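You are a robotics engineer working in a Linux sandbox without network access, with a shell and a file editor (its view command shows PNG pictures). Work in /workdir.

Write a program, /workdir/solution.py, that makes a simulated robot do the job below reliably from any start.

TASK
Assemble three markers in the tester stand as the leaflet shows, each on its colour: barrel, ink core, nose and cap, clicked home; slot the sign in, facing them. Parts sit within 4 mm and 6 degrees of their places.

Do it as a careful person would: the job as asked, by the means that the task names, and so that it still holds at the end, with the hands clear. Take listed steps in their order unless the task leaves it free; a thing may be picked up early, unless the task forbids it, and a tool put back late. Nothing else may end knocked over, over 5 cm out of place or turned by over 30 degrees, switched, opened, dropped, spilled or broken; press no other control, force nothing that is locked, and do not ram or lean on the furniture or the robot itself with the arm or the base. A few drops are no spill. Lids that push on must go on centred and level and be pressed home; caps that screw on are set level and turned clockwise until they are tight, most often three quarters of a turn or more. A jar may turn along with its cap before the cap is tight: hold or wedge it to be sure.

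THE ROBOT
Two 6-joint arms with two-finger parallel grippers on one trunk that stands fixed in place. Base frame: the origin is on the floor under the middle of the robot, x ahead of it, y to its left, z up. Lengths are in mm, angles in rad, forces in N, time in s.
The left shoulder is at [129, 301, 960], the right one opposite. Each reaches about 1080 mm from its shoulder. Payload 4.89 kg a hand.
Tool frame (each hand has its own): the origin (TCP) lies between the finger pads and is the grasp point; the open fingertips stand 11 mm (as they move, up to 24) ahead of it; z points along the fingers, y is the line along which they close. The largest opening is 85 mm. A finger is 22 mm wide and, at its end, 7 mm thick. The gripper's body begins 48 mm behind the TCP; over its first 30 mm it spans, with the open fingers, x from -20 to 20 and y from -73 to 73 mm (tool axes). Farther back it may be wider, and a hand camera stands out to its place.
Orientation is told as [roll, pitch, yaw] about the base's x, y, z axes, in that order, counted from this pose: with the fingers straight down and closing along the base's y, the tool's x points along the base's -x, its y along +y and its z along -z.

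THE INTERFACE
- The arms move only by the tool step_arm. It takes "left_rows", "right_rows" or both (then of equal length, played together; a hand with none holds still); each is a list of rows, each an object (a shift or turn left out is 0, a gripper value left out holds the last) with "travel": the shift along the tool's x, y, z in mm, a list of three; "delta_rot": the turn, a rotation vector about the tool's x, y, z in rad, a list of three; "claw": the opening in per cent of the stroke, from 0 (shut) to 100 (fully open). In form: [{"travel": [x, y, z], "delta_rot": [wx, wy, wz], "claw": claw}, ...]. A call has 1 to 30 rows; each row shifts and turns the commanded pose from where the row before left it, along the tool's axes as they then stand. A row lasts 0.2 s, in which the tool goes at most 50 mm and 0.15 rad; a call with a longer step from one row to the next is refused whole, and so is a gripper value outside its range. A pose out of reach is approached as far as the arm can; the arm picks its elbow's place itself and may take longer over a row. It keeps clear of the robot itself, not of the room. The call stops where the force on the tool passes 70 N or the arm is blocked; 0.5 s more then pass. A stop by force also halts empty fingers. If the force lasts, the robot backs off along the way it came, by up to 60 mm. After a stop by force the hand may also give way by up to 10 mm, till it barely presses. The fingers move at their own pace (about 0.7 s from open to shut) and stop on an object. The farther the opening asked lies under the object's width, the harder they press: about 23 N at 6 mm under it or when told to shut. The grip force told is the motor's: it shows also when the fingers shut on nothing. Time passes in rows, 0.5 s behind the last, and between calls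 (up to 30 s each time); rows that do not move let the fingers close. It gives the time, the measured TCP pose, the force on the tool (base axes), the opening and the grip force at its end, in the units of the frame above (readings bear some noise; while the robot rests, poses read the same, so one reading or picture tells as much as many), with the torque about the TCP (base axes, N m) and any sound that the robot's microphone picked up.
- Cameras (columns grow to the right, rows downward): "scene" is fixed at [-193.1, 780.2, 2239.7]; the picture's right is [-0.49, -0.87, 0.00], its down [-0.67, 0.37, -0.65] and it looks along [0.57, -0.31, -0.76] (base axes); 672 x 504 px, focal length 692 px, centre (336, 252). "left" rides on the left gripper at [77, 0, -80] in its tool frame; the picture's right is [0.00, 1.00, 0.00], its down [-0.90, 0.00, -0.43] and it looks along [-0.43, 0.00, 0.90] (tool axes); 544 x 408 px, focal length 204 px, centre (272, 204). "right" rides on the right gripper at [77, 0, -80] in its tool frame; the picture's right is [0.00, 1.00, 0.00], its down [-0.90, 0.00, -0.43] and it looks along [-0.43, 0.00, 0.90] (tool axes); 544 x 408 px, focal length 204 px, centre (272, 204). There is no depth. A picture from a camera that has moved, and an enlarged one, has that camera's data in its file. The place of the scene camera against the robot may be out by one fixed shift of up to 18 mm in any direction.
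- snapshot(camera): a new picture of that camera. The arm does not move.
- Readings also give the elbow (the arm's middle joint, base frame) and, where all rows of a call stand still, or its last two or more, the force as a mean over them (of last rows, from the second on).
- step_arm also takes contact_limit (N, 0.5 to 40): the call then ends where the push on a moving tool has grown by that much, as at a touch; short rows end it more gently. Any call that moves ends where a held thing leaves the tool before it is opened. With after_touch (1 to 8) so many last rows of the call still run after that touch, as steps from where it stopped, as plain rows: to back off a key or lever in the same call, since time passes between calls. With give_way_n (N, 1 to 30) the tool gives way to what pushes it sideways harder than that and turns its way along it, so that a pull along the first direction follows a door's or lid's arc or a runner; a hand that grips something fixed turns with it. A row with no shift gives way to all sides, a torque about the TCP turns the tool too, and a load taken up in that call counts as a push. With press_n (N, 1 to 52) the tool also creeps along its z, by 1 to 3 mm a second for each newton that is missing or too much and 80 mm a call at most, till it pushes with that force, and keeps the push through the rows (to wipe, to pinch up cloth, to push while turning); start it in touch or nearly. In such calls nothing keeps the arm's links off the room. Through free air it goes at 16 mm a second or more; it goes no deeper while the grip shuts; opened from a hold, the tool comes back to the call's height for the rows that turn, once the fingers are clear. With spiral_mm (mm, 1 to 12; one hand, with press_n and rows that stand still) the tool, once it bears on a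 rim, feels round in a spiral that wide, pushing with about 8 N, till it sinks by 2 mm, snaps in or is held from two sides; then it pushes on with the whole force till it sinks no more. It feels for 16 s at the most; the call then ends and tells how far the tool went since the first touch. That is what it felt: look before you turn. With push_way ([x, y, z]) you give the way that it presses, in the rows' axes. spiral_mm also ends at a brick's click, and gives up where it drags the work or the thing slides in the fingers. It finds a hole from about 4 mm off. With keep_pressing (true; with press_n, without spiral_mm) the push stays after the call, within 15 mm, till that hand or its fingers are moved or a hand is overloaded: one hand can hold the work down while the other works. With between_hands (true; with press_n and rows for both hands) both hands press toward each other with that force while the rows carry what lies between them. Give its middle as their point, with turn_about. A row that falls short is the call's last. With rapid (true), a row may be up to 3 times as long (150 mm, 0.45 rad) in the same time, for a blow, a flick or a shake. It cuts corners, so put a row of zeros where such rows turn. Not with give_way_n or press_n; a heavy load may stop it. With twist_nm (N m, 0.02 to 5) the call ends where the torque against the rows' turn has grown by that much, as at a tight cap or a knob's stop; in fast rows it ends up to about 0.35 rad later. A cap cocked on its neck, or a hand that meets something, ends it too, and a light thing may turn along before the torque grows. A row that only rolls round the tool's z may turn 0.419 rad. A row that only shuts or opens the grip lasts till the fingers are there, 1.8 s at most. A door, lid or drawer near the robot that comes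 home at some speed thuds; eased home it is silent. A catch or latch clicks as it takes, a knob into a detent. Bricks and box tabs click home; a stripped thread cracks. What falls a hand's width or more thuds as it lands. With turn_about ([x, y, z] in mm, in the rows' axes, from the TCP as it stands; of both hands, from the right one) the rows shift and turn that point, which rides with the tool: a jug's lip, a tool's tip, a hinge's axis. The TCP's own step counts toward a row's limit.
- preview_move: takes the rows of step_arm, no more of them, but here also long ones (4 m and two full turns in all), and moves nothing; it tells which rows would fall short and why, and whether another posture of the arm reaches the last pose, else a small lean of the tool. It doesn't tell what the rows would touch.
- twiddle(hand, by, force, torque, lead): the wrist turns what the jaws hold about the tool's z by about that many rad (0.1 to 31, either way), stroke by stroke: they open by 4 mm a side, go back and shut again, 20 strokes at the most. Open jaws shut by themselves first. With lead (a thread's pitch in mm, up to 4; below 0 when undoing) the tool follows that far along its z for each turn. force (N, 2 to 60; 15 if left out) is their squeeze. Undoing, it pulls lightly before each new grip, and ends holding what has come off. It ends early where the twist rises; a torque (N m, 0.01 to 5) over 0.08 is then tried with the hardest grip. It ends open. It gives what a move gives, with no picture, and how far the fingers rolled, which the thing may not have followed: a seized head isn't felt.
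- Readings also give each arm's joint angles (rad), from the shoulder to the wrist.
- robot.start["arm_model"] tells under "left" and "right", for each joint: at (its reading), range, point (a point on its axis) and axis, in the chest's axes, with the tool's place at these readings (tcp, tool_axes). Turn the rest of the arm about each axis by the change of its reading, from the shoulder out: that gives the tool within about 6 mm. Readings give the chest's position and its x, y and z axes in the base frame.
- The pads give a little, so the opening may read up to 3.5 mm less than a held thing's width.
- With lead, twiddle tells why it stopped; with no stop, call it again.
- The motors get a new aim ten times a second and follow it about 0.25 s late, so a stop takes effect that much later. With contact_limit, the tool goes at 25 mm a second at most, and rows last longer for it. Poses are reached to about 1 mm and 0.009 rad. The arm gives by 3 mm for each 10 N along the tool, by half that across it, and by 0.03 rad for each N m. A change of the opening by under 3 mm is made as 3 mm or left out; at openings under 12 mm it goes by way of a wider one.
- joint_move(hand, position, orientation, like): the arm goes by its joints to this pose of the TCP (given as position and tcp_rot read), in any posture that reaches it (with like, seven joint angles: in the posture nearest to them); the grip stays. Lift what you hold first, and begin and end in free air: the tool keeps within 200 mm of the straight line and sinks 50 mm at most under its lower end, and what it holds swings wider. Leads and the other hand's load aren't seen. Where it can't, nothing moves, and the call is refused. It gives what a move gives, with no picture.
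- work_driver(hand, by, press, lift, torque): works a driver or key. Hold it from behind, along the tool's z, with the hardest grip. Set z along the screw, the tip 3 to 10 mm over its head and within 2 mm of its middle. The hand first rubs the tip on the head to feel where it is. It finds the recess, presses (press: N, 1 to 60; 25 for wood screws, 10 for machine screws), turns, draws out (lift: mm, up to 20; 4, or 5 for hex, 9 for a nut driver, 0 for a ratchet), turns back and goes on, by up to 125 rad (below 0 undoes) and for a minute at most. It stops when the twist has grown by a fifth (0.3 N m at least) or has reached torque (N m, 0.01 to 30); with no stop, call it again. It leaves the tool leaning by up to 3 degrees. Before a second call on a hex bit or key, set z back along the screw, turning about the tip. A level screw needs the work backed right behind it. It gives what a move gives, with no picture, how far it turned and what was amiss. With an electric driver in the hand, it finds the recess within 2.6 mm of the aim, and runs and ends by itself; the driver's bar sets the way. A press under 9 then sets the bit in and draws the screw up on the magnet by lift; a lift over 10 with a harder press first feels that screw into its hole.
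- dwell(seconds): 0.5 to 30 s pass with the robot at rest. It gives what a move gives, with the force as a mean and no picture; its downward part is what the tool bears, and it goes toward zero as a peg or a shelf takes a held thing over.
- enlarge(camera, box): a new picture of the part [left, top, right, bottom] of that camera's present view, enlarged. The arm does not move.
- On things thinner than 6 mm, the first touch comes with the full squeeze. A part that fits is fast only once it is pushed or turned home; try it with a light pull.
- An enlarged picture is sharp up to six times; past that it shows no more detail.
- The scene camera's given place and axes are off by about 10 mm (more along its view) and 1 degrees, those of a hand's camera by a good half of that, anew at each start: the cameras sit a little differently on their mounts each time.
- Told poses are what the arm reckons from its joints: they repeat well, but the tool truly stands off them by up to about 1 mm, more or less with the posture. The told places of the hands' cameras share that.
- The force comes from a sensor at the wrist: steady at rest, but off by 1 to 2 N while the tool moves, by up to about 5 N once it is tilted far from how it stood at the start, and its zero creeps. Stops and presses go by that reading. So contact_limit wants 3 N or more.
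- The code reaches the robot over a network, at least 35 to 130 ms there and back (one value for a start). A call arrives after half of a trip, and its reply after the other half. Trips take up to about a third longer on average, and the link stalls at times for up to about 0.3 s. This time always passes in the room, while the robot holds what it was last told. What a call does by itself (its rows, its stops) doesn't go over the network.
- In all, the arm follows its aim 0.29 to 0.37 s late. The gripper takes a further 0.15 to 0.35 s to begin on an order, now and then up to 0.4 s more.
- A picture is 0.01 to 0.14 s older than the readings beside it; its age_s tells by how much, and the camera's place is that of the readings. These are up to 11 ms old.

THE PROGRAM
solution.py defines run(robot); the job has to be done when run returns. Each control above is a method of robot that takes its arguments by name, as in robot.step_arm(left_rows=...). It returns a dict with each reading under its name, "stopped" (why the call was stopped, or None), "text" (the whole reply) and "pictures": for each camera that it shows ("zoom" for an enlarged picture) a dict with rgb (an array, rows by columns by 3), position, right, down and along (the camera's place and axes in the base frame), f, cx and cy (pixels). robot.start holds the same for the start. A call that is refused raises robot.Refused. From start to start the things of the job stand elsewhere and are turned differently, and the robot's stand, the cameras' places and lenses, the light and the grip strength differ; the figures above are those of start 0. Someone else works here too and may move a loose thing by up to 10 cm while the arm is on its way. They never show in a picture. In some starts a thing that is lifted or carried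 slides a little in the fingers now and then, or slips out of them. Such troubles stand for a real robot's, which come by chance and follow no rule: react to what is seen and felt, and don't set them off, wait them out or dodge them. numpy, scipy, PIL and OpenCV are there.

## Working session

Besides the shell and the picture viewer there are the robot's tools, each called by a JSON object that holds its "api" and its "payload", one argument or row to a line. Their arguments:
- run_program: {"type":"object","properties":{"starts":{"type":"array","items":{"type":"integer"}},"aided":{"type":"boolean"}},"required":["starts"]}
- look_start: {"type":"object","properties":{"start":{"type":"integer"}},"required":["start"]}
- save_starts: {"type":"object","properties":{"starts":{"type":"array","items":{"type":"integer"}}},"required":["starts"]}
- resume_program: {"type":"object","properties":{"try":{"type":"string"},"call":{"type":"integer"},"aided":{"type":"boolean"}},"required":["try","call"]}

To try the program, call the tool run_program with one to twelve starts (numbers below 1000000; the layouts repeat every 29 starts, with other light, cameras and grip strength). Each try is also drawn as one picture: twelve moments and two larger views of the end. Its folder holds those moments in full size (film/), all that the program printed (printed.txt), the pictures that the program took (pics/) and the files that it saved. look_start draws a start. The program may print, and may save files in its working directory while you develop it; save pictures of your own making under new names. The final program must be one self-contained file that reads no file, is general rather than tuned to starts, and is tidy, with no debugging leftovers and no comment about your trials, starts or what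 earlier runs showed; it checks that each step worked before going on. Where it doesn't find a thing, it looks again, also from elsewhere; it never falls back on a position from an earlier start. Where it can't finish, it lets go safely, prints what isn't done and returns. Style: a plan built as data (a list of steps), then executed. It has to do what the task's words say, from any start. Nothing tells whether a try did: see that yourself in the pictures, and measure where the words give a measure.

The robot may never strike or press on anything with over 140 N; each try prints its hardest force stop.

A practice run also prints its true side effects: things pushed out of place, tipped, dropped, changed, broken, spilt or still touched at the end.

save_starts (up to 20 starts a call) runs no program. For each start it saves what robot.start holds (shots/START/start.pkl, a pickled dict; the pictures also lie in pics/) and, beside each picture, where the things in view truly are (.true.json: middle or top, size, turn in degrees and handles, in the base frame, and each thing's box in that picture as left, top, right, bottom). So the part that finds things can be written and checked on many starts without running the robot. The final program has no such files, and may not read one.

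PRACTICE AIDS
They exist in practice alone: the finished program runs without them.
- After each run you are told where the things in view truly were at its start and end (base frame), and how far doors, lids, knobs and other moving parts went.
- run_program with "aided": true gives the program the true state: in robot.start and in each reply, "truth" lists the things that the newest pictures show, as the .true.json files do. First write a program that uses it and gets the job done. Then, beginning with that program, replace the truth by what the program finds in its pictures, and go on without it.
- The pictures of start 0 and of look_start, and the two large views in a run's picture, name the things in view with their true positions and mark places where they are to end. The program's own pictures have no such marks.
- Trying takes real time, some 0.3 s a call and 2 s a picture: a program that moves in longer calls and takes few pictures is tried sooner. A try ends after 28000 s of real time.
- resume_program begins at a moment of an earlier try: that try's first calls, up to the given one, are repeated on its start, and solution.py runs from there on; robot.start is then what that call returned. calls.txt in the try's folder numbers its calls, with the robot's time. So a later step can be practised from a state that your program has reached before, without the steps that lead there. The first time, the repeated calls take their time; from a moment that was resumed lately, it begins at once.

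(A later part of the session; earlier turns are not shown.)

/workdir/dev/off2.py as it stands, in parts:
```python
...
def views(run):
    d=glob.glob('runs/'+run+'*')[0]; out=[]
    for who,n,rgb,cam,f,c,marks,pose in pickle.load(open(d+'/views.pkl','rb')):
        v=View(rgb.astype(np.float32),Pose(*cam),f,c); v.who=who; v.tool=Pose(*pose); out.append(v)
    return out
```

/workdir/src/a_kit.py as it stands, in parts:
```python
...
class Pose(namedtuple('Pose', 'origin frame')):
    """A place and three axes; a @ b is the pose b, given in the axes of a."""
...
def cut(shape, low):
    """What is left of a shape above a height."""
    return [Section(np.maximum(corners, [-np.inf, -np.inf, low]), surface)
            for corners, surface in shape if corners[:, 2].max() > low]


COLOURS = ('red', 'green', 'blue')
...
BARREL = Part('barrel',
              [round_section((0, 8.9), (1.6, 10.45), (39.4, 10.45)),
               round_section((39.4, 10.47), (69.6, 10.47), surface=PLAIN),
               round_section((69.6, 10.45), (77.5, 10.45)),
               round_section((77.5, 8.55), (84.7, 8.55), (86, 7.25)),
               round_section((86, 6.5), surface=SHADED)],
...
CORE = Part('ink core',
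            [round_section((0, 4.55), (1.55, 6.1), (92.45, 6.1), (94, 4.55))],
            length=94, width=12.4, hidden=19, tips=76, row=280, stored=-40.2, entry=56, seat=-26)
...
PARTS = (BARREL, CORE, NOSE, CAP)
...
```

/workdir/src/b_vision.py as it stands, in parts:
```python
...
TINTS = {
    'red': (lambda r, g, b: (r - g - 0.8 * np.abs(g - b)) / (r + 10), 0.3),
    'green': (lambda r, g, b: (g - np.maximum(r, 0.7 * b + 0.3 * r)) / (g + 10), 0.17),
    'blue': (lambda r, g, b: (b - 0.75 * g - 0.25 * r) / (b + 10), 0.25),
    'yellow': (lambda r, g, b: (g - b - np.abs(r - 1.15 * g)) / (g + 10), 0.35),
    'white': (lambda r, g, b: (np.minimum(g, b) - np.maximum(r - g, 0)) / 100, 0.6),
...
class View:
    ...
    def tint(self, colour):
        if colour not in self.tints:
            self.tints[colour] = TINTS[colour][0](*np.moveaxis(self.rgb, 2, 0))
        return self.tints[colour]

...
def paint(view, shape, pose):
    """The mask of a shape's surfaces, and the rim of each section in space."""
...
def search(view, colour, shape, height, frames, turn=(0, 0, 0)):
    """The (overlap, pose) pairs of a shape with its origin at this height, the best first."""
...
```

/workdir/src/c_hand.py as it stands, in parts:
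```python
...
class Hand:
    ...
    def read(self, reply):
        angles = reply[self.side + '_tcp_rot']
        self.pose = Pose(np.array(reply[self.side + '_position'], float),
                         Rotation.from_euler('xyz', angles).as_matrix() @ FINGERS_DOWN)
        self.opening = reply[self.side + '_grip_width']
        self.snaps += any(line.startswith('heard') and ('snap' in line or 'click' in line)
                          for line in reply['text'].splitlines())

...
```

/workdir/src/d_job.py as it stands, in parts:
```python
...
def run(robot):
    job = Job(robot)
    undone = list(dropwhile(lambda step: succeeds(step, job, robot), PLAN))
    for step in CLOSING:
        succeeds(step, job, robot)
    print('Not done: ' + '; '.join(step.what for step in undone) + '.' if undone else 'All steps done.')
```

```bash
cd /workdir && ls runs | tail -15 && cat dev/vm.py dev/off2.py && cat runs/022_start37/printed.txt && grep -v "TEXT" runs/022_start37/log.txt | cut -c1-220 | head -120
```

```text
021_start11
021_start12
021_start15
021_start19
021_start21
022_start30
022_start31
022_start32
022_start33
022_start34
022_start35
022_start36
022_start37
022_start38
022_start39
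import pickle,sys,numpy as np,cv2,glob
sys.path.insert(0,'dev'); from show import mont
cols,w=int(sys.argv[1]),int(sys.argv[2]); ims=[]
for a in sys.argv[3:]:
    r,ix,*m=a.split(':'); V=pickle.load(open(glob.glob('runs/'+r+'*')[0]+'/views.pkl','rb')); N=len(V)
    for i in eval('['+ix+']'):
        who,n,rgb,cam,f,c,marks,pose=V[i]; im=np.clip(rgb*1.3,0,255).astype('uint8')
        for k,(mm,px) in enumerate(eval('marks'+(m[0].replace(';',':') if m else ''))):
            for u,v in px: im[int(round(v)),int(round(u))]=[(255,255,0),(255,0,255),(0,255,255)][k%3]
        cv2.putText(im,'%d %s #%d'%(i%N,who,n),(3,18),0,0.6,(255,255,0),1); ims.append(im)
cv2.imwrite('v/a.png',mont(ims,cols,w,w*3//4)[...,::-1])
import pickle,glob,sys,time
for f in ('a_kit','b_vision','c_hand','d_job'): exec(open('src/%s.py'%f).read())
sys.path.insert(0,'dev'); from show import mont
np.set_printoptions(precision=2, suppress=True, linewidth=170)
def views(run):
    d=glob.glob('runs/'+run+'*')[0]; out=[]
    for who,n,rgb,cam,f,c,marks,pose in pickle.load(open(d+'/views.pkl','rb')):
        v=View(rgb.astype(np.float32),Pose(*cam),f,c); v.who=who; v.tool=Pose(*pose); out.append(v)
    return out
Could not fit the green barrel: it is nowhere to be seen.
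Not done: fit the green barrel; fit the blue barrel; fit the red ink core; fit the green ink core; fit the blue ink core; fit the red nose; fit the green nose; fit the blue nose; fit the red cap; fit the green cap; fit the blue cap; check the markers; slot the sign in.
   8.2 #4    look 0 find_stand
   8.2 #4    spot_stand True [833.91 302.25 807.51]
  10.4 #6    look 1 calibrate
  12.8 #8    look 2 calibrate
  14.7 #10    look 3 calibrate
  18.1 #12    look 4 calibrate
  23.6 #14    look 5 calibrate
  27.2 #16    look 6 calibrate
  29.1 #18    look 7 calibrate
  29.1 #18 mount [-2.19  1.59 19.52] [-0.11 -0.07  0.03] stand [844.   299.67 792.95] [0. 0. 0.] scatter 0.28
  34.6 #21    look 8 overview
  34.6 #21    spot_part red barrel view 8 [[820.0, 500.0, 753.0], [820.0, 500.0, 753.0]]
  37.0 #23    look 9 take
  37.0 #23     refine take red d [ 0.02 -0.3   0.03] deg [ 0.01  0.03 -0.  ] share 0.79 at [819.78 499.48 753.38]
  38.7 #25    look 10 take
  38.7 #25     refine take red d [-0.28  0.2   0.21] deg [0.01 0.03 0.  ] share 0.93 at [819.51 499.67 753.59]
  41.3 #26    feel True err [-0.89 -0.65  0.31] F [0.  0.1 0.7] w 41.6
  42.6 #27    settle err [ 0.11 -0.45  0.01] deg [ 0.02 -0.06  0.12] stretch 663
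  44.1 #28    grip 0 w 20.8 f 38.6
  44.1 #28    close_on True
  44.1 #28    take red barrel True
  44.1 #29       TRUTH red marker barrel [820.0, 499.0, 826.0] 1 -90.0
  46.2 #30       TRUTH red marker barrel [780.0, 358.0, 891.0] 1 -89.0
  50.1 #31       TRUTH red marker barrel [852.0, 358.0, 890.0] 1 -90.0
  52.1 #32    look 11 measure_hold
  52.1 #32     refine measure_hold red d [-0.11  0.36 -0.49] deg [ 0.61 -0.11 -0.  ] share 0.99 at [852.01 358.21 847.51]
  52.1 #33    look 12 measure_place
  52.1 #33     refine measure_place red d [-0.11  0.09 -0.  ] deg [-0.  0.  0.] share 1.00 at [843.88 357.76 792.95]
  52.1 #34       TRUTH red marker barrel [844.0, 358.0, 839.0] 0 -90.0
  54.3 #34    settle err [0.43 0.14 0.76] deg [-0.16 -0.05  0.2 ] stretch 694
  54.3 #35       TRUTH red marker barrel [844.0, 358.0, 806.0] 0 -90.0
  57.6 #35    feel False err [-0.9  -0.2   1.86] F [-0.8  0.6  0.6] w 20.8
  57.6 #35    lower_in barrel True foot -29.6
  58.9 #36    grip 41 w 40.8 f 0.1
  62.7 #39    look 13 excess
  62.7 #39     refine excess red d [0.   0.03 0.  ] deg [ 0. -0. -0.] share 0.73 at [843.88 357.79 792.95]
  62.7 #39     refine excess red d [-0.    0.   -0.09] deg [-0. -0.  0.] share 0.95 at [843.88 357.79 792.86]
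  62.7 #39    excess red barrel -0.09024033689320277
  62.7 #39    spot_part green barrel view 8 []
  67.2 #42    look 14 overview
  67.2 #42    spot_part green barrel view 14 []
  71.0 #44    look 15 overview
  71.0 #44    spot_part green barrel view 15 []
  73.6 #46    look 16 overview
  73.6 #46    spot_part green barrel view 16 []
  75.0 #48    look 17 overview
  77.5 #50    look 18 measure_loose
  80.1 #52    look 19 measure_loose
  80.1 #52     search_loose near [830. 300. 758.] 0.4s [('0.05', [-0.23, 0.04, -0.97]), ('0.05', [-0.22, 0.0, -0.98]), ('0.03', [0.09, -0.33, -0.94]), ('0.03', [-0.4, 0.02, -0.92])]
  80.1 #52    match_obscured ['0.00', '0.00', '0.05', '0.03', '0.00']
  83.1 #54    look 20 measure_loose
  85.5 #56    look 21 measure_loose
  85.5 #56     search_loose near [884. 300. 758.] 0.0s []
  85.5 #56    match_obscured ['0.00', '0.00', '0.04', '0.05', '0.00']
  89.2 #58    look 22 measure_loose
  91.5 #60    look 23 measure_loose
  91.5 #60     search_loose near [753.  99. 758.] 0.9s [('0.40', [-0.02, 0.01, -1.0]), ('0.39', [-0.03, 0.01, -1.0]), ('0.38', [-0.01, 0.01, -1.0]), ('0.38', [-0.01, 0.01, -1.0])]
  91.5 #60    match_obscured ['0.00', '0.00', '0.00', '0.00', '0.00']
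  94.4 #62    look 24 overview
  96.8 #64    look 25 overview
  99.1 #66    look 26 measure_loose
 101.5 #68    look 27 measure_loose
 101.5 #68     search_loose near [683. 502. 758.] 1.0s [('0.32', [0.01, 0.01, 1.0]), ('0.32', [0.01, 0.01, 1.0]), ('0.32', [0.01, 0.01, 1.0]), ('0.32', [0.01, 0.01, 1.0])]
 101.5 #68    match_obscured ['0.00', '0.00', '0.00', '0.00', '0.00']
 104.9 #70    look 28 measure_loose
 107.6 #72    look 29 measure_loose
 107.6 #72     search_loose near [747. 514. 758.] 1.4s [('0.22', [0.12, -0.38, -0.92]), ('0.21', [0.09, -0.35, -0.93]), ('0.12', [0.01, 0.02, -1.0]), ('0.12', [0.2, -0.28, -0.94])]
 107.6 #72    match_obscured ['0.00', '0.00', '0.00', '0.00', '0.00']
 111.1 #74    look 30 measure_loose
 113.6 #76    look 31 measure_loose
 113.6 #76     search_loose near [865. 593. 758.] 0.5s [('0.14', [0.94, -0.24, -0.25]), ('0.14', [0.01, 0.06, -1.0]), ('0.10', [-0.03, 0.02, -1.0]), ('0.10', [-0.02, 0.02, -1.0])]
 113.6 #76    match_obscured ['0.00', '0.00', '0.00', '0.00', '0.00']
 118.7 #78    look 32 overview
 121.7 #80    look 33 measure_loose
 124.0 #82    look 34 measure_loose
 124.0 #82     search_loose near [851.  10. 758.] 0.5s [('0.45', [-0.01, 0.0, -1.0]), ('0.43', [-0.01, 0.0, -1.0]), ('0.42', [-0.01, 0.0, -1.0]), ('0.33', [0.19, -0.4, -0.9])]
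 124.0 #82    match_obscured ['0.00', '0.00', '0.00', '0.00', '0.00']
 128.3 #84    look 35 overview
 131.7 #86    look 36 measure_loose
 134.2 #88    look 37 measure_loose
 134.2 #88     search_loose near [769. 553. 758.] 0.6s [('0.12', [0.01, 0.01, -1.0]), ('0.10', [-0.02, 0.0, -1.0]), ('0.09', [-0.03, -0.0, -1.0]), ('0.07', [-0.17, 0.12, -0.98])]
 134.2 #88    match_obscured ['0.00', '0.00', '0.00', '0.00', '0.00']
 137.0 #90    look 38 overview
 139.2 #92    look 39 measure_loose
 141.6 #94    look 40 measure_loose
 141.6 #94     search_loose near [706. 488. 758.] 1.8s [('0.39', [0.01, 0.01, 1.0]), ('0.39', [0.01, 0.01, 1.0]), ('0.39', [0.01, 0.01, 1.0]), ('0.39', [0.01, 0.01, 1.0])]
 141.6 #94    match_obscured ['0.00', '0.00', '0.00', '0.00', '0.00']
 147.3 #96    look 41 overview
 149.2 #98    look 42 overview
 151.2 #100    look 43 measure_loose
 153.3 #102    look 44 measure_loose
 153.3 #102     search_loose near [1137.  216.  758.] 0.0s []
 153.3 #102    match_obscured ['0.00', '0.00', '0.00', '0.00', '0.00']
 156.3 #104    look 45 measure_loose
 158.5 #106    look 46 measure_loose
 158.5 #106     search_loose near [1139.  -26.  758.] 0.4s [('0.05', [0.76, -0.44, -0.47]), ('0.04', [0.5, -0.78, -0.37]), ('0.04', [0.77, -0.43, -0.47]), ('0.03', [0.55, -0.71, -0.45])]
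 158.5 #106    match_obscured ['0.00', '0.00', '0.00', '0.00', '0.00']
 161.3 #108    look 47 measure_loose
 163.2 #110    look 48 measure_loose
 163.2 #110     search_loose near [1129. -136.  758.] 0.0s []
 163.2 #110    match_obscured ['0.00', '0.00', '0.00', '0.00', '0.00']
 166.8 #112    look 49 overview
 171.3 #114    look 50 overview
 178.4 #117    look 51 overview
 181.7 #119    look 52 measure_loose
 184.3 #121    look 53 measure_loose
 184.3 #121     search_loose near [880. 543. 758.] 0.4s [('0.11', [0.01, -0.09, -1.0]), ('0.11', [0.01, -0.09, -1.0]), ('0.10', [-0.04, 0.05, -1.0]), ('0.10', [0.06, -0.53, -0.85])]
 184.3 #121    match_obscured ['0.00', '0.00', '0.00', '0.00', '0.00']
```

```bash
cd /workdir && python dev/vm.py 2 600 "022_start37:8,14,26,27"
```

```text
(no output)
```

View /workdir/v/a.png

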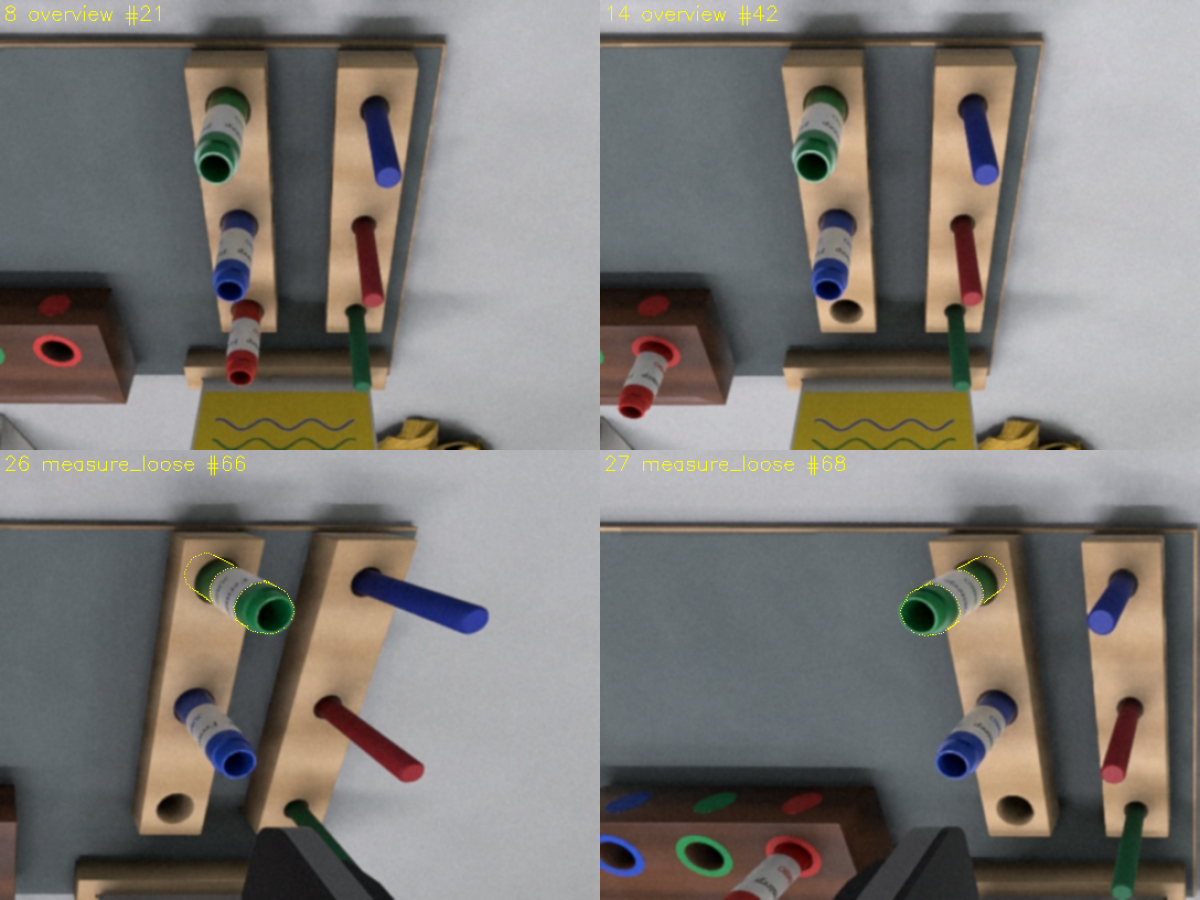

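```bash
cd /workdir && cat > dev/t37.py <<'EOF'
exec(open('dev/off2.py').read())
V=views('022_start37'); z=792.95
ims=[]
for i in (8,14,15,16):
    v=V[i]
    for k in (BARREL,CORE):
        r=search(v,'green',cut(k.shape,k.hidden),z+k.stored,[np.eye(3)])
        print(i,k.name,[(round(s,2),p.origin.round().tolist()) for s,p in r[:4]])
v=V[14]
t=v.tint('green'); m=(t>0.17)
im=np.clip(v.rgb*1.3,0,255).astype('uint8'); im2=im.copy(); im2[m]=(255,0,255)
mask,_=paint(v,cut(BARREL.shape,19),Pose(np.array([670,500,z-39.6]),np.eye(3)))
c=lambda a:cv2.resize(a[60:190,150:260],None,fx=4,fy=4,interpolation=cv2.INTER_NEAREST)
cv2.imwrite('v/a.png',np.hstack([c(im),c(im2),c(np.dstack([mask*120]*3))])[...,::-1])
EOF
python dev/t37.py
```

```text
8 barrel [(np.float64(0.6), [669.0, 500.0, 753.0]), (np.float64(0.6), [669.0, 500.0, 753.0]), (np.float64(0.6), [669.0, 500.0, 753.0])]
8 ink core [(np.float64(0.82), [820.0, 580.0, 753.0]), (np.float64(0.55), [667.0, 501.0, 753.0]), (np.float64(0.39), [690.0, 494.0, 753.0])]
14 barrel [(np.float64(0.58), [669.0, 500.0, 753.0]), (np.float64(0.58), [669.0, 500.0, 753.0]), (np.float64(0.58), [669.0, 500.0, 753.0])]
14 ink core [(np.float64(0.84), [821.0, 580.0, 753.0]), (np.float64(0.53), [666.0, 502.0, 753.0]), (np.float64(0.4), [689.0, 493.0, 753.0])]
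15 barrel [(np.float64(0.42), [707.0, 90.0, 753.0]), (np.float64(0.4), [706.0, 94.0, 753.0]), (np.float64(0.4), [782.0, 25.0, 753.0]), (np.float64(0.32), [767.0, 29.0, 753.0])]
15 ink core [(np.float64(0.45), [807.0, 18.0, 753.0]), (np.float64(0.45), [725.0, 96.0, 753.0])]
16 barrel [(np.float64(0.37), [816.0, 300.0, 753.0]), (np.float64(0.37), [816.0, 300.0, 753.0]), (np.float64(0.24), [772.0, 300.0, 753.0])]
16 ink core []
```

View /workdir/v/a.png

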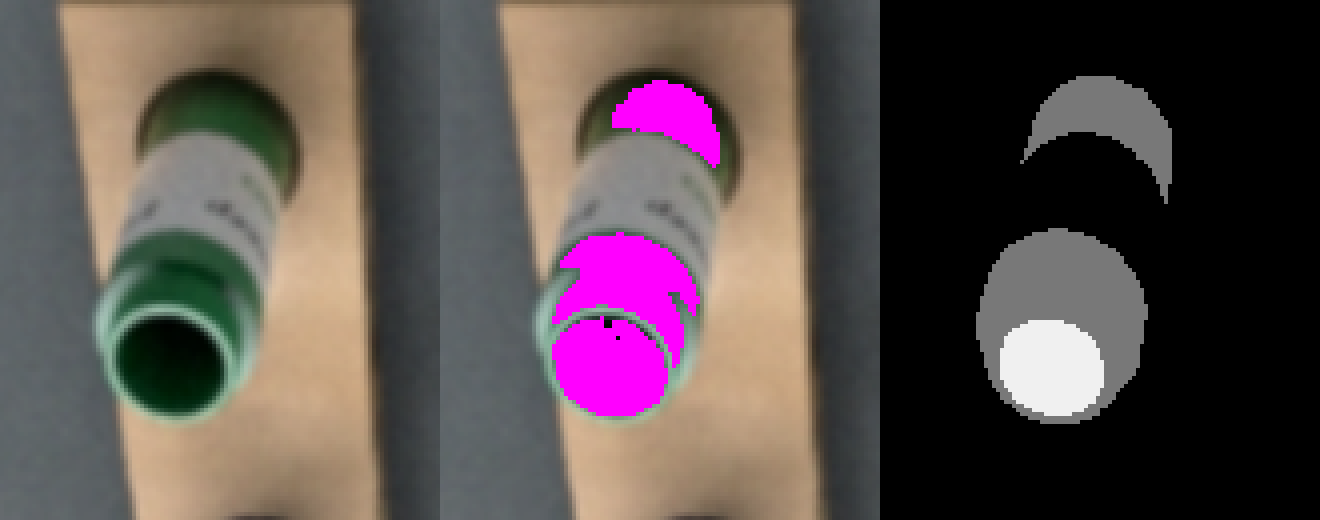

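```bash
cd /workdir && grep -n "measure_sign\|hover_sign\|lower_sign\|regrip\|TRUTH.*sign" runs/022_start38/log.txt | cut -c1-200 | head -90; echo; grep -n "hover_sign\|lower_sign\|regrip" runs/022_start31/log.txt | cut -c1-200
```

```text
387: 505.0 #300    look 78 measure_sign
388: 507.6 #302    look 79 measure_sign
389: 507.6 #302     refine measure_sign yellow d [ 0.34 -0.41 -1.1 ] deg [-0.02  0.05 -0.01] share 1.00 at [902.39 596.55 752.98]
393: 525.0 #312       TRUTH tester sign [894.0, 528.0, 878.0] 4 -90.0
394: 527.1 #313       TRUTH tester sign [882.0, 297.0, 907.0] 2 -90.0
395: 530.8 #314       TRUTH tester sign [882.0, 298.0, 898.0] 2 -90.0
397: 532.1 #315    look 80 hover_sign
398: 532.1 #315     refine hover_sign black d [-0.35  0.5  -0.  ] deg [0. 0. 0.] share 1.00 at [895.43 370.65 794.05]
399: 532.1 #315     refine hover_sign white d [ 0.25  0.   -0.  ] deg [-0.  0.  0.] share 1.00 at [885.29 366.77 806.59]
400: 532.1 #315     refine hover_sign white d [-0.    0.21 -0.  ] deg [ 0. -0. -0.] share 1.00 at [885.29 366.97 806.59]
401: 532.1 #316       TRUTH tester sign [894.0, 304.0, 890.0] 3 -90.0
403: 539.0 #321       TRUTH tester sign [892.0, 304.0, 887.0] 3 -90.0
405: 540.3 #322       TRUTH tester sign [893.0, 303.0, 900.0] 3 -90.0
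406: 542.0 #322    lower_sign False foot 12.0
407: 542.0 #323       TRUTH tester sign [883.0, 298.0, 897.0] 2 -90.0
409: 543.3 #324    look 81 hover_sign
410: 543.3 #324     refine hover_sign black d [-0.15  0.51 -0.  ] deg [ 0.  0. -0.] share 1.00 at [895.63 370.66 794.05]
411: 543.3 #324     refine hover_sign white d [ 2.55  0.   -0.  ] deg [ 0. -0.  0.] share 0.53 at [889.69 368.06 806.43]
412: 543.3 #324     refine hover_sign white d [ 0.  -5.2  0. ] deg [-0.  0.  0.] share 0.10 at [889.68 362.86 806.42]
413: 543.3 #325       TRUTH tester sign [880.0, 302.0, 896.0] 2 -90.0
414: 545.0 #326       TRUTH tester sign [880.0, 303.0, 884.0] 2 -90.0
416: 547.4 #327       TRUTH tester sign [877.0, 302.0, 884.0] 4 -90.0
418: 548.7 #328       TRUTH tester sign [880.0, 302.0, 884.0] 2 -90.0
420: 550.0 #329       TRUTH tester sign [884.0, 302.0, 895.0] 2 -90.0
421: 551.8 #329    regrip_sign done
423: 552.7 #331    look 82 hover_sign
424: 552.7 #331     refine hover_sign black d [-0.23  0.54 -0.  ] deg [ 0.  0. -0.] share 1.00 at [895.55 370.7  794.05]
425: 552.7 #331     refine hover_sign white d [ 1.23  0.   -0.  ] deg [-0.  0.  0.] share 0.92 at [887.65 367.85 806.41]
426: 552.7 #331     refine hover_sign white d [-0.    5.71 -0.  ] deg [ 0. -0. -0.] share 0.60 at [887.66 373.56 806.43]
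427: 552.7 #332       TRUTH tester sign [891.0, 304.0, 889.0] 2 -91.0
429: 559.3 #337       TRUTH tester sign [893.0, 303.0, 887.0] 3 -90.0
431: 560.8 #338       TRUTH tester sign [893.0, 303.0, 898.0] 3 -90.0
432: 562.5 #338    lower_sign False foot 11.5
433: 562.5 #339       TRUTH tester sign [882.0, 297.0, 896.0] 2 -90.0
435: 563.9 #340    look 83 hover_sign
436: 563.9 #340     refine hover_sign black d [ 0.05  0.64 -0.  ] deg [0. 0. 0.] share 1.00 at [895.83 370.79 794.05]
437: 563.9 #340     refine hover_sign white d [-1.09 -0.    0.  ] deg [-0.  0. -0.] share 1.00 at [885.51 366.61 806.17]
438: 563.9 #340     refine hover_sign white d [0.   0.01 0.  ] deg [-0.  0.  0.] share 1.00 at [885.51 366.62 806.17]
439: 565.3 #342       TRUTH tester sign [883.0, 297.0, 884.0] 2 -90.0
441: 567.4 #343       TRUTH tester sign [879.0, 297.0, 884.0] 5 -90.0
443: 569.1 #344       TRUTH tester sign [882.0, 297.0, 884.0] 2 -90.0
445: 570.4 #345       TRUTH tester sign [883.0, 296.0, 896.0] 2 -90.0
446: 572.1 #345    regrip_sign done
448: 573.0 #347    look 84 hover_sign
449: 573.0 #347     refine hover_sign black d [-0.15  0.4  -0.  ] deg [ 0.  0. -0.] share 1.00 at [895.63 370.55 794.05]
450: 573.0 #347     refine hover_sign white d [ 2.64  0.   -0.  ] deg [ 0. -0.  0.] share 0.56 at [889.87 367.42 806.17]
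451: 573.0 #347     refine hover_sign white d [ 0.   -5.74  0.  ] deg [-0. -0. -0.] share 0.11 at [889.86 361.67 806.18]
452: 573.0 #348       TRUTH tester sign [890.0, 309.0, 889.0] 3 -90.0
454: 579.8 #353       TRUTH tester sign [891.0, 308.0, 887.0] 3 -90.0
456: 581.2 #354       TRUTH tester sign [891.0, 308.0, 899.0] 3 -90.0
457: 582.9 #354    lower_sign False foot 11.7
458: 582.9 #355       TRUTH tester sign [880.0, 303.0, 895.0] 2 -90.0
460: 584.2 #356    look 85 hover_sign
461: 584.2 #356     refine hover_sign black d [ 0.25  0.82 -0.  ] deg [-0.  0.  0.] share 1.00 at [896.02 370.97 794.05]
462: 584.2 #356     refine hover_sign white d [-1.43 -0.   -0.  ] deg [-0.  0. -0.] share 1.00 at [884.83 368.38 805.53]
463: 584.2 #356     refine hover_sign white d [ 0.    5.45 -0.  ] deg [ 0. -0. -0.] share 0.67 at [884.81 373.83 805.57]
464: 584.2 #357       TRUTH tester sign [881.0, 297.0, 897.0] 2 -90.0
465: 585.8 #358       TRUTH tester sign [882.0, 297.0, 884.0] 2 -90.0
467: 588.4 #359       TRUTH tester sign [879.0, 297.0, 884.0] 4 -90.0
469: 589.5 #360       TRUTH tester sign [882.0, 297.0, 884.0] 2 -90.0
471: 590.8 #361       TRUTH tester sign [883.0, 298.0, 896.0] 3 -90.0
472: 592.5 #361    regrip_sign done
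474: 593.4 #363    look 86 hover_sign
475: 593.4 #363     refine hover_sign black d [-0.29  0.26 -0.  ] deg [ 0.  0. -0.] share 1.00 at [895.49 370.41 794.05]
476: 593.4 #363     refine hover_sign white d [2.57 0.   0.  ] deg [ 0. -0.  0.] share 0.47 at [889.29 367.24 806.88]
477: 593.4 #363     refine hover_sign white d [0. 0. 0.] deg [0. 0. 0.] share 0.00 at [889.29 367.24 806.88]
478: 593.4 #364       TRUTH tester sign [892.0, 304.0, 889.0] 3 -90.0
480: 600.2 #369       TRUTH tester sign [891.0, 304.0, 887.0] 3 -90.0
482: 601.8 #370       TRUTH tester sign [891.0, 303.0, 899.0] 3 -90.0
483: 603.5 #370    lower_sign False foot 12.2
484: 603.5 #371       TRUTH tester sign [881.0, 298.0, 896.0] 2 -90.0
486: 605.0 #372    look 87 hover_sign
487: 605.0 #372     refine hover_sign black d [ 0.22  0.72 -0.  ] deg [ 0.  0. -0.] share 1.00 at [896.   370.87 794.05]
488: 605.0 #372     refine hover_sign white d [ 2.58  0.   -0.  ] deg [ 0. -0.  0.] share 0.47 at [889.7  367.62 806.08]
489: 605.0 #372     refine hover_sign white d [0. 0. 0.] deg [0. 0. 0.] share 0.00 at [889.7  367.62 806.08]
490: 605.0 #373       TRUTH tester sign [878.0, 297.0, 895.0] 3 -90.0
491: 606.4 #374       TRUTH tester sign [878.0, 297.0, 884.0] 2 -90.0
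493: 608.8 #375       TRUTH tester sign [875.0, 297.0, 884.0] 4 -90.0
495: 610.1 #376       TRUTH tester sign [878.0, 297.0, 884.0] 2 -90.0
497: 611.6 #377       TRUTH tester sign [882.0, 297.0, 896.0] 2 -90.0
498: 613.3 #377    regrip_sign done
500: 614.2 #379    look 88 hover_sign
501: 614.2 #379     refine hover_sign black d [ 0.25  0.56 -0.  ] deg [ 0.  0. -0.] share 1.00 at [896.03 370.71 794.05]
502: 614.2 #379     refine hover_sign white d [2.67 0.   0.  ] deg [ 0. -0.  0.] share 0.52 at [890.11 367.74 806.23]
503: 614.2 #379     refine hover_sign white d [-0.  -9.3 -0. ] deg [ 0. -0. -0.] share 0.30 at [890.09 358.44 806.19]
504: 614.2 #380       TRUTH tester sign [891.0, 313.0, 890.0] 3 -90.0
506: 621.0 #385       TRUTH tester sign [891.0, 313.0, 887.0] 3 -90.0
508: 622.5 #386       TRUTH tester sign [891.0, 313.0, 899.0] 3 -90.0
509: 624.2 #386    lower_sign False foot 11.9
510: 624.2 #387       TRUTH tester sign [881.0, 307.0, 896.0] 2 -90.0

396: 540.7 #322    look 80 hover_sign
397: 540.7 #322     refine hover_sign black d [ 0.65  0.28 -0.  ] deg [ 0.  0. -0.] share 1.00 at [945.65 370.52 792.79]
398: 540.7 #322     refine hover_sign white d [0.21 0.   0.  ] deg [ 0. -0.  0.] share 0.98 at [935.82 367.3  805.19]
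399: 540.7 #322     refine hover_sign white d [ 0.   -0.54  0.  ] deg [-0. -0. -0.] share 1.00 at [935.82 366.76 805.19]
405: 545.5 #325    lower_sign False foot 9.1
408: 547.0 #327    look 81 hover_sign
409: 547.0 #327     refine hover_sign black d [ 0.82  0.48 -0.  ] deg [ 0.  0. -0.] share 1.00 at [945.82 370.72 792.79]
410: 547.0 #327     refine hover_sign white d [ 0.89  0.   -0.  ] deg [ 0. -0.  0.] share 1.00 at [936.24 367.91 805.45]
411: 547.0 #327     refine hover_sign white d [ 0.    7.66 -0.  ] deg [-0.  0.  0.] share 0.78 at [936.22 375.57 805.48]
420: 554.8 #332    regrip_sign done
422: 555.7 #334    look 82 hover_sign
423: 555.7 #334     refine hover_sign black d [ 0.72  0.35 -0.  ] deg [ 0.  0. -0.] share 1.00 at [945.72 370.59 792.79]
424: 555.7 #334     refine hover_sign white d [0.1 0.  0. ] deg [ 0. -0.  0.] share 0.93 at [935.71 367.4  805.03]
425: 555.7 #334     refine hover_sign white d [ 0.   -0.79  0.  ] deg [0. 0. 0.] share 1.00 at [935.71 366.61 805.02]
435: 569.9 #343    lower_sign True foot -29.5
```

```bash
cd /workdir && sed -n 396,408p runs/022_start38/log.txt | cut -c1-200; sed -n 396,408p runs/022_start31/log.txt | cut -c1-200;  python dev/vm.py 3 520 "022_start38:80,81,82,83" "022_start31:80,81"
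```

```text
 532.1 #314    feel True err [-0.65  0.05  0.64] F [-0.5 -0.1  0.4] w 2.7
 532.1 #315    look 80 hover_sign
 532.1 #315     refine hover_sign black d [-0.35  0.5  -0.  ] deg [0. 0. 0.] share 1.00 at [895.43 370.65 794.05]
 532.1 #315     refine hover_sign white d [ 0.25  0.   -0.  ] deg [-0.  0.  0.] share 1.00 at [885.29 366.77 806.59]
 532.1 #315     refine hover_sign white d [-0.    0.21 -0.  ] deg [ 0. -0. -0.] share 1.00 at [885.29 366.97 806.59]
 532.1 #316       TRUTH tester sign [894.0, 304.0, 890.0] 3 -90.0
 539.0 #320    settle err [ 0.31  0.01 -0.38] deg [ 0.06  0.05 -0.06] stretch 751
 539.0 #321       TRUTH tester sign [892.0, 304.0, 887.0] 3 -90.0
 540.3 #321    feel False err [-0.9   0.39  2.91] F [-0.7  0.2  0.5] w 2.7
 540.3 #322       TRUTH tester sign [893.0, 303.0, 900.0] 3 -90.0
 542.0 #322    lower_sign False foot 12.0
 542.0 #323       TRUTH tester sign [883.0, 298.0, 897.0] 2 -90.0
 543.3 #323    feel True err [0.2  0.75 0.25] F [-0.3  0.3 -0.6] w 2.7
 540.7 #322    look 80 hover_sign
 540.7 #322     refine hover_sign black d [ 0.65  0.28 -0.  ] deg [ 0.  0. -0.] share 1.00 at [945.65 370.52 792.79]
 540.7 #322     refine hover_sign white d [0.21 0.   0.  ] deg [ 0. -0.  0.] share 0.98 at [935.82 367.3  805.19]
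 540.7 #322     refine hover_sign white d [ 0.   -0.54  0.  ] deg [-0. -0. -0.] share 1.00 at [935.82 366.76 805.19]
 540.7 #323       TRUTH tester sign [944.0, 305.0, 886.0] 1 -90.0
 542.3 #323    settle err [0.2  0.11 0.15] deg [0.05 0.01 0.21] stretch 799
 542.3 #324       TRUTH tester sign [944.0, 305.0, 883.0] 1 -90.0
 543.8 #324    feel True err [-0.12 -0.1   2.75] F [ 0.2 -0.3  2.4] w 2.8
 543.8 #325       TRUTH tester sign [944.0, 305.0, 893.0] 1 -90.0
 545.5 #325    lower_sign False foot 9.1
 545.5 #326       TRUTH tester sign [932.0, 300.0, 893.0] 4 -90.0
 547.0 #326    feel True err [-0.55  0.15  0.56] F [ 1.5 -0.1 -0.5] w 2.8
 547.0 #327    look 81 hover_sign
```

View /workdir/v/a.png

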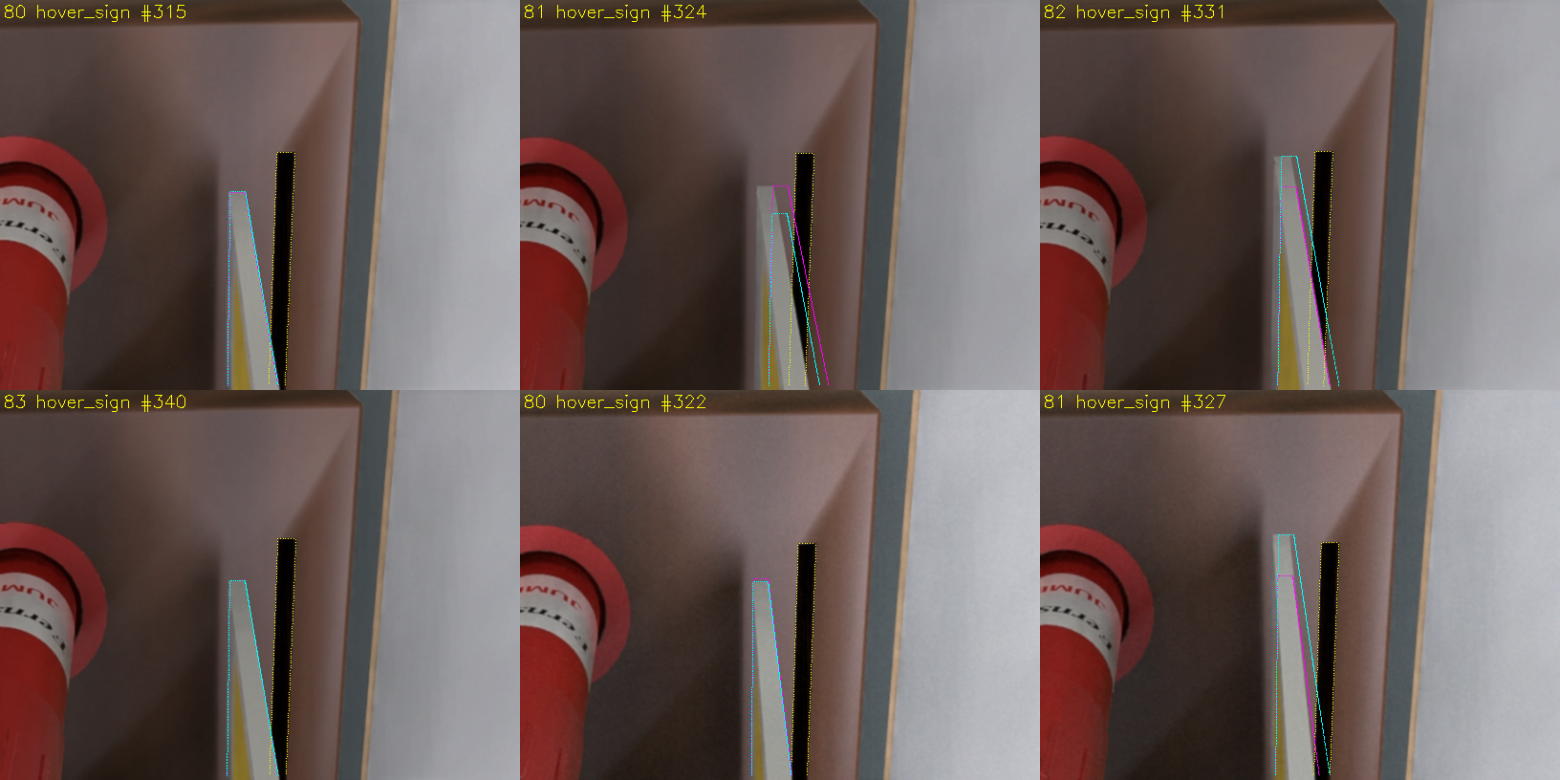

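```bash
cd /workdir && cat > dev/marg.py <<'EOF'
import glob,re,sys,collections,numpy as np
runs=sorted(set(sum([glob.glob('runs/'+p+'*') for p in sys.argv[1:]],[])))
ex=collections.defaultdict(list); tk=collections.defaultdict(list); mp=[]
for r in runs:
    try: L=open(r+'/log.txt').read().splitlines()
    except: continue
    buf=[]
    for l in L:
        if ' look ' in l and l.split()[-1] in('excess',): buf=[]; vi=l.split()[-2]
        m=re.search(r'refine excess (\w+) d \[(.*?)\].*share ([\d.]+)',l)
        if m: buf.append((float(m[3]),float(m[2].split()[2])))
        m=re.search(r'   excess (\w+) (.*) (\S+)$',l)
        if m and 'refine' not in l:
            ex[(m[2],m[3]=='None')].append((max(b[0] for b in buf[1:]),r[5:]+':'+vi,m[1]))
        if ' look ' in l and l.split()[-1]=='take': vi=l.split()[-2]
        m=re.search(r'refine take (\w+) .*share ([\d.]+)',l)
        if m: tk[0].append((float(m[2]),r[5:]+':'+vi,m[1]))
for k,v in sorted(ex.items()):
    v.sort(reverse=k[1]); print(k,len(v),v[:6])
v=sorted(tk[0]); print('take',len(v),v[:25])
EOF
python dev/marg.py 01[3-9] 02
```

```text
('barrel', False) 71 [(0.54, '016_start14:11', 'red'), (0.79, '021_start11:17', 'red'), (0.83, '022_start32:13', 'red'), (0.86, '020_start13:13', 'red'), (0.86, '022_start36:13', 'red'), (0.89, '022_start30:13', 'red')]
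('barrel', True) 9 [(0.68, '017_start19:11', 'red'), (0.24, '019_start15:13', 'red'), (0.2, '017_start14:11', 'red'), (0.19, '021_start21:11', 'red'), (0.19, '019_start21:11', 'red'), (0.0, '019_start21:23', 'green')]
('cap', False) 59 [(0.94, '020_start21:75', 'blue'), (0.94, '022_start36:73', 'blue'), (0.97, '017_start19:126', 'blue'), (0.97, '022_start31:63', 'red'), (0.98, '019_start21:162', 'blue'), (0.98, '021_start19:142', 'blue')]
('cap', True) 1 [(0.0, '019_start12:114', 'green')]
('ink core', False) 65 [(0.88, '020_start17:29', 'red'), (0.92, '021_start15:46', 'red'), (0.94, '020_start17:34', 'green'), (0.96, '019_start15:90', 'green'), (0.96, '021_start19:62', 'green'), (0.96, '022_start30:39', 'blue')]
('ink core', True) 4 [(0.38, '021_start15:39', 'red'), (0.1, '019_start15:83', 'green'), (0.08, '017_start19:76', 'green'), (0.05, '022_start33:32', 'green')]
('nose', False) 62 [(1.0, '017_start14:107', 'green'), (1.0, '017_start14:99', 'red'), (1.0, '017_start19:118', 'blue'), (1.0, '019_start12:105', 'green'), (1.0, '019_start12:110', 'blue'), (1.0, '019_start12:111', 'blue')]
('nose', True) 8 [(0.62, '021_start11:83', 'green'), (0.0, '021_start21:77', 'red'), (0.0, '021_start19:85', 'green'), (0.0, '021_start12:90', 'blue'), (0.0, '019_start21:118', 'blue'), (0.0, '019_start15:102', 'green')]
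take 918 [(0.0, '013_start5:45', 'red'), (0.0, '013_start5:77', 'blue'), (0.0, '014_start12:45', 'red'), (0.0, '014_start13:45', 'red'), (0.0, '014_start14:45', 'red'), (0.0, '014_start14:46', 'red'), (0.0, '014_start15:45', 'red'), (0.0, '015_start13:19', 'green'), (0.0, '015_start13:46', 'green'), (0.0, '015_start23:61', 'blue'), (0.0, '019_start15:110', 'blue'), (0.03, '014_start14:81', 'blue'), (0.04, '013_start5:47', 'red'), (0.04, '014_start14:82', 'blue'), (0.05, '014_start14:48', 'red'), (0.08, '014_start12:47', 'red'), (0.08, '014_start13:47', 'red'), (0.08, '014_start15:47', 'red'), (0.18, '015_start13:65', 'red'), (0.22, '015_start13:66', 'red'), (0.58, '015_start13:72', 'red'), (0.61, '015_start23:66', 'blue'), (0.62, '015_start23:65', 'blue'), (0.63, '015_start13:71', 'red'), (0.71, '015_start11:16', 'green')]
```

```bash
cd /workdir && nproc && cat > dev/tint.py <<'EOF'
exec(open('dev/off2.py').read())
import re,multiprocessing as mp
VAR={'A':lambda r,g,b:(g-np.maximum(r,.7*b+.3*r))/(g+10),
     'B':lambda r,g,b:(g-np.maximum(r,.7*b+.3*r))/(np.minimum(g,90)+10),
     'C':lambda r,g,b:(g-np.maximum(r,.7*b+.3*r))/(np.minimum(g,65)+10)}
def one(run):
    L=open(run+'/log.txt').read()
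    m=re.search(r'stand \[(.*?)\]',L[L.index('mount'):]); st=np.array(m[1].split(),float)
    V=views(run[5:]); out=[]
    for m in re.finditer(r'spot_part (\w+) ([a-z ]+) view (\d+) \[(\[.*?\])?',L):
        c,n,i=m[1],m[2],int(m[3])
        if not m[4] and not (run.endswith('37') and i==8): continue
        p=[p for p in PARTS if p.name==n][0]; rv=[k for k in PARTS if k is not p and abs(k.length-p.length)<15][0]
        at=np.array(eval(m[4])) if m[4] else np.array([670,500,753.])
        if abs(at[1]-st[1]-p.row)>10: continue
        row=[]
        for k,f in (VAR.items() if c=='green' else [('A',None)]):
            if f: TINTS['green']=(f,0.17)
            v=V[i]; v.tints={}; v.labelled={}
            s=[max([s for s,q in search(v,c,cut(kk.shape,kk.hidden),st[2]+kk.stored,[np.eye(3)]) if np.linalg.norm(q.origin-at)<35]+[0]) for kk in (p,rv)]
            row.append(s)
        out.append((c,n,run[5:],i,row))
    return out
runs=sorted(glob.glob('runs/02[02]*')+glob.glob('runs/01[345]*'))
runs=[r for r in runs if glob.glob(r+'/views.pkl')]
with mp.Pool(4) as P: R=sum(P.map(one,runs),[])
for c in COLOURS:
  for p in PARTS:
    A=np.array([r[4] for r in R if r[0]==c and r[1]==p.name])
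    print(c,p.name,len(A),'min',A[...,0].min(0),'mean',A[...,0].mean(0),'min margin',(A[...,0]-A[...,1]).min(0))
EOF
time python dev/tint.py
```

```text
2
red barrel 31 min [0.83] mean [0.88] min margin [0.46]
red ink core 30 min [0.82] mean [0.86] min margin [0.82]
red nose 29 min [0.87] mean [0.89] min margin [0.33]
red cap 26 min [0.96] mean [0.96] min margin [0.31]
green barrel 32 min [0.6  0.65 0.73] mean [0.73 0.77 0.82] min margin [0.05 0.19 0.32]
green ink core 30 min [0.81 0.81 0.82] mean [0.84 0.85 0.85] min margin [0.81 0.81 0.82]
green nose 27 min [0.84 0.87 0.88] mean [0.88 0.89 0.9 ] min margin [0.39 0.38 0.38]
green cap 26 min [0.94 0.94 0.93] mean [0.95 0.95 0.95] min margin [0.27 0.27 0.28]
blue barrel 30 min [0.68] mean [0.82] min margin [0.42]
blue ink core 28 min [0.82] mean [0.86] min margin [0.53]
blue nose 28 min [0.84] mean [0.89] min margin [0.32]
blue cap 25 min [0.95] mean [0.96] min margin [0.32]
real	0m12.845s
user	0m20.284s
sys	0m3.670s
```

```bash
cd /workdir && python - <<'EOF'
s=open('dev/tint.py').read()
s=s.replace("def one(run):","""VB={'A':lambda r,g,b:(b-.75*g-.25*r)/(b+10),'B':lambda r,g,b:(b-.75*g-.25*r)/(np.minimum(b,90)+10),'C':lambda r,g,b:(b-.75*g-.25*r)/(np.minimum(b,65)+10)}
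def one(run):""").replace("(VAR.items() if c=='green' else [('A',None)])","(VAR.items() if c=='green' else VB.items() if c=='blue' else [('A',None)])").replace("if f: TINTS['green']=(f,0.17)","if f: TINTS[c]=(f,TINTS[c][1])")
s+="\nprint(sorted([(np.round(r[4],2).tolist(),r[2],r[3]) for r in R if r[0]=='blue' and r[1]=='barrel'])[:4])\n"
open('dev/tint.py','w').write(s)
EOF
python dev/tint.py | tail -5
```

```text
blue barrel 30 min [0.68 0.68 0.7 ] mean [0.82 0.83 0.85] min margin [0.42 0.46 0.42]
blue ink core 28 min [0.82 0.83 0.84] mean [0.86 0.87 0.87] min margin [0.53 0.56 0.56]
blue nose 28 min [0.84 0.91 0.91] mean [0.89 0.92 0.93] min margin [0.32 0.3  0.28]
blue cap 25 min [0.95 0.93 0.92] mean [0.96 0.95 0.93] min margin [0.32 0.28 0.29]
[([[0.68, 0.0], [0.68, 0.0], [0.7, 0.0]], '015_start16', 19), ([[0.69, 0.0], [0.69, 0.0], [0.71, 0.0]], '014_start16', 19), ([[0.79, 0.0], [0.81, 0.0], [0.84, 0.36]], '015_start21', 8), ([[0.8, 0.0], [0.82, 0.36], [0.84, 0.36]], '020_start21', 8)]
```

```bash
cd /workdir && python dev/vm.py 4 400 "017_start19:11" "021_start11:83" "021_start11:17" "022_start32:13"; grep -n -A4 "look 11 excess" runs/017_start19/log.txt | cut -c1-180;  grep -n -A5 "look 83 excess" runs/021_start11/log.txt | cut -c1-180
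```

```text
28:  54.5 #34    look 11 excess
29-  54.5 #34     refine excess red d [ 0.26 -0.11 -0.  ] deg [ 0.  0. -0.] share 0.58 at [894.07 307.79 793.39]
30-  54.5 #34     refine excess red d [-0.   -1.01  7.71] deg [ 0. -0.  0.] share 0.68 at [894.07 306.78 801.11]
31-  54.5 #34    excess red barrel None
32-  58.1 #37    look 12 overview
385: 544.9 #336    look 83 excess
386- 544.9 #336     refine excess green d [ 0.31  0.37 -0.  ] deg [ 0. -0.  0.] share 1.00 at [844.17 350.58 793.73]
387- 544.9 #336     refine excess green d [ 0.   -1.51  4.77] deg [ 0.  0. -0.] share 0.60 at [844.17 349.07 798.5 ]
388- 544.9 #336     refine excess green d [-0.   -1.52 -3.18] deg [ 0.  0. -0.] share 0.62 at [844.17 349.07 798.55]
389- 544.9 #336     refine excess green d [-0.    0.88 -3.79] deg [-0.  0. -0.] share 0.19 at [844.17 351.46 805.94]
390- 544.9 #336    excess green nose None
```

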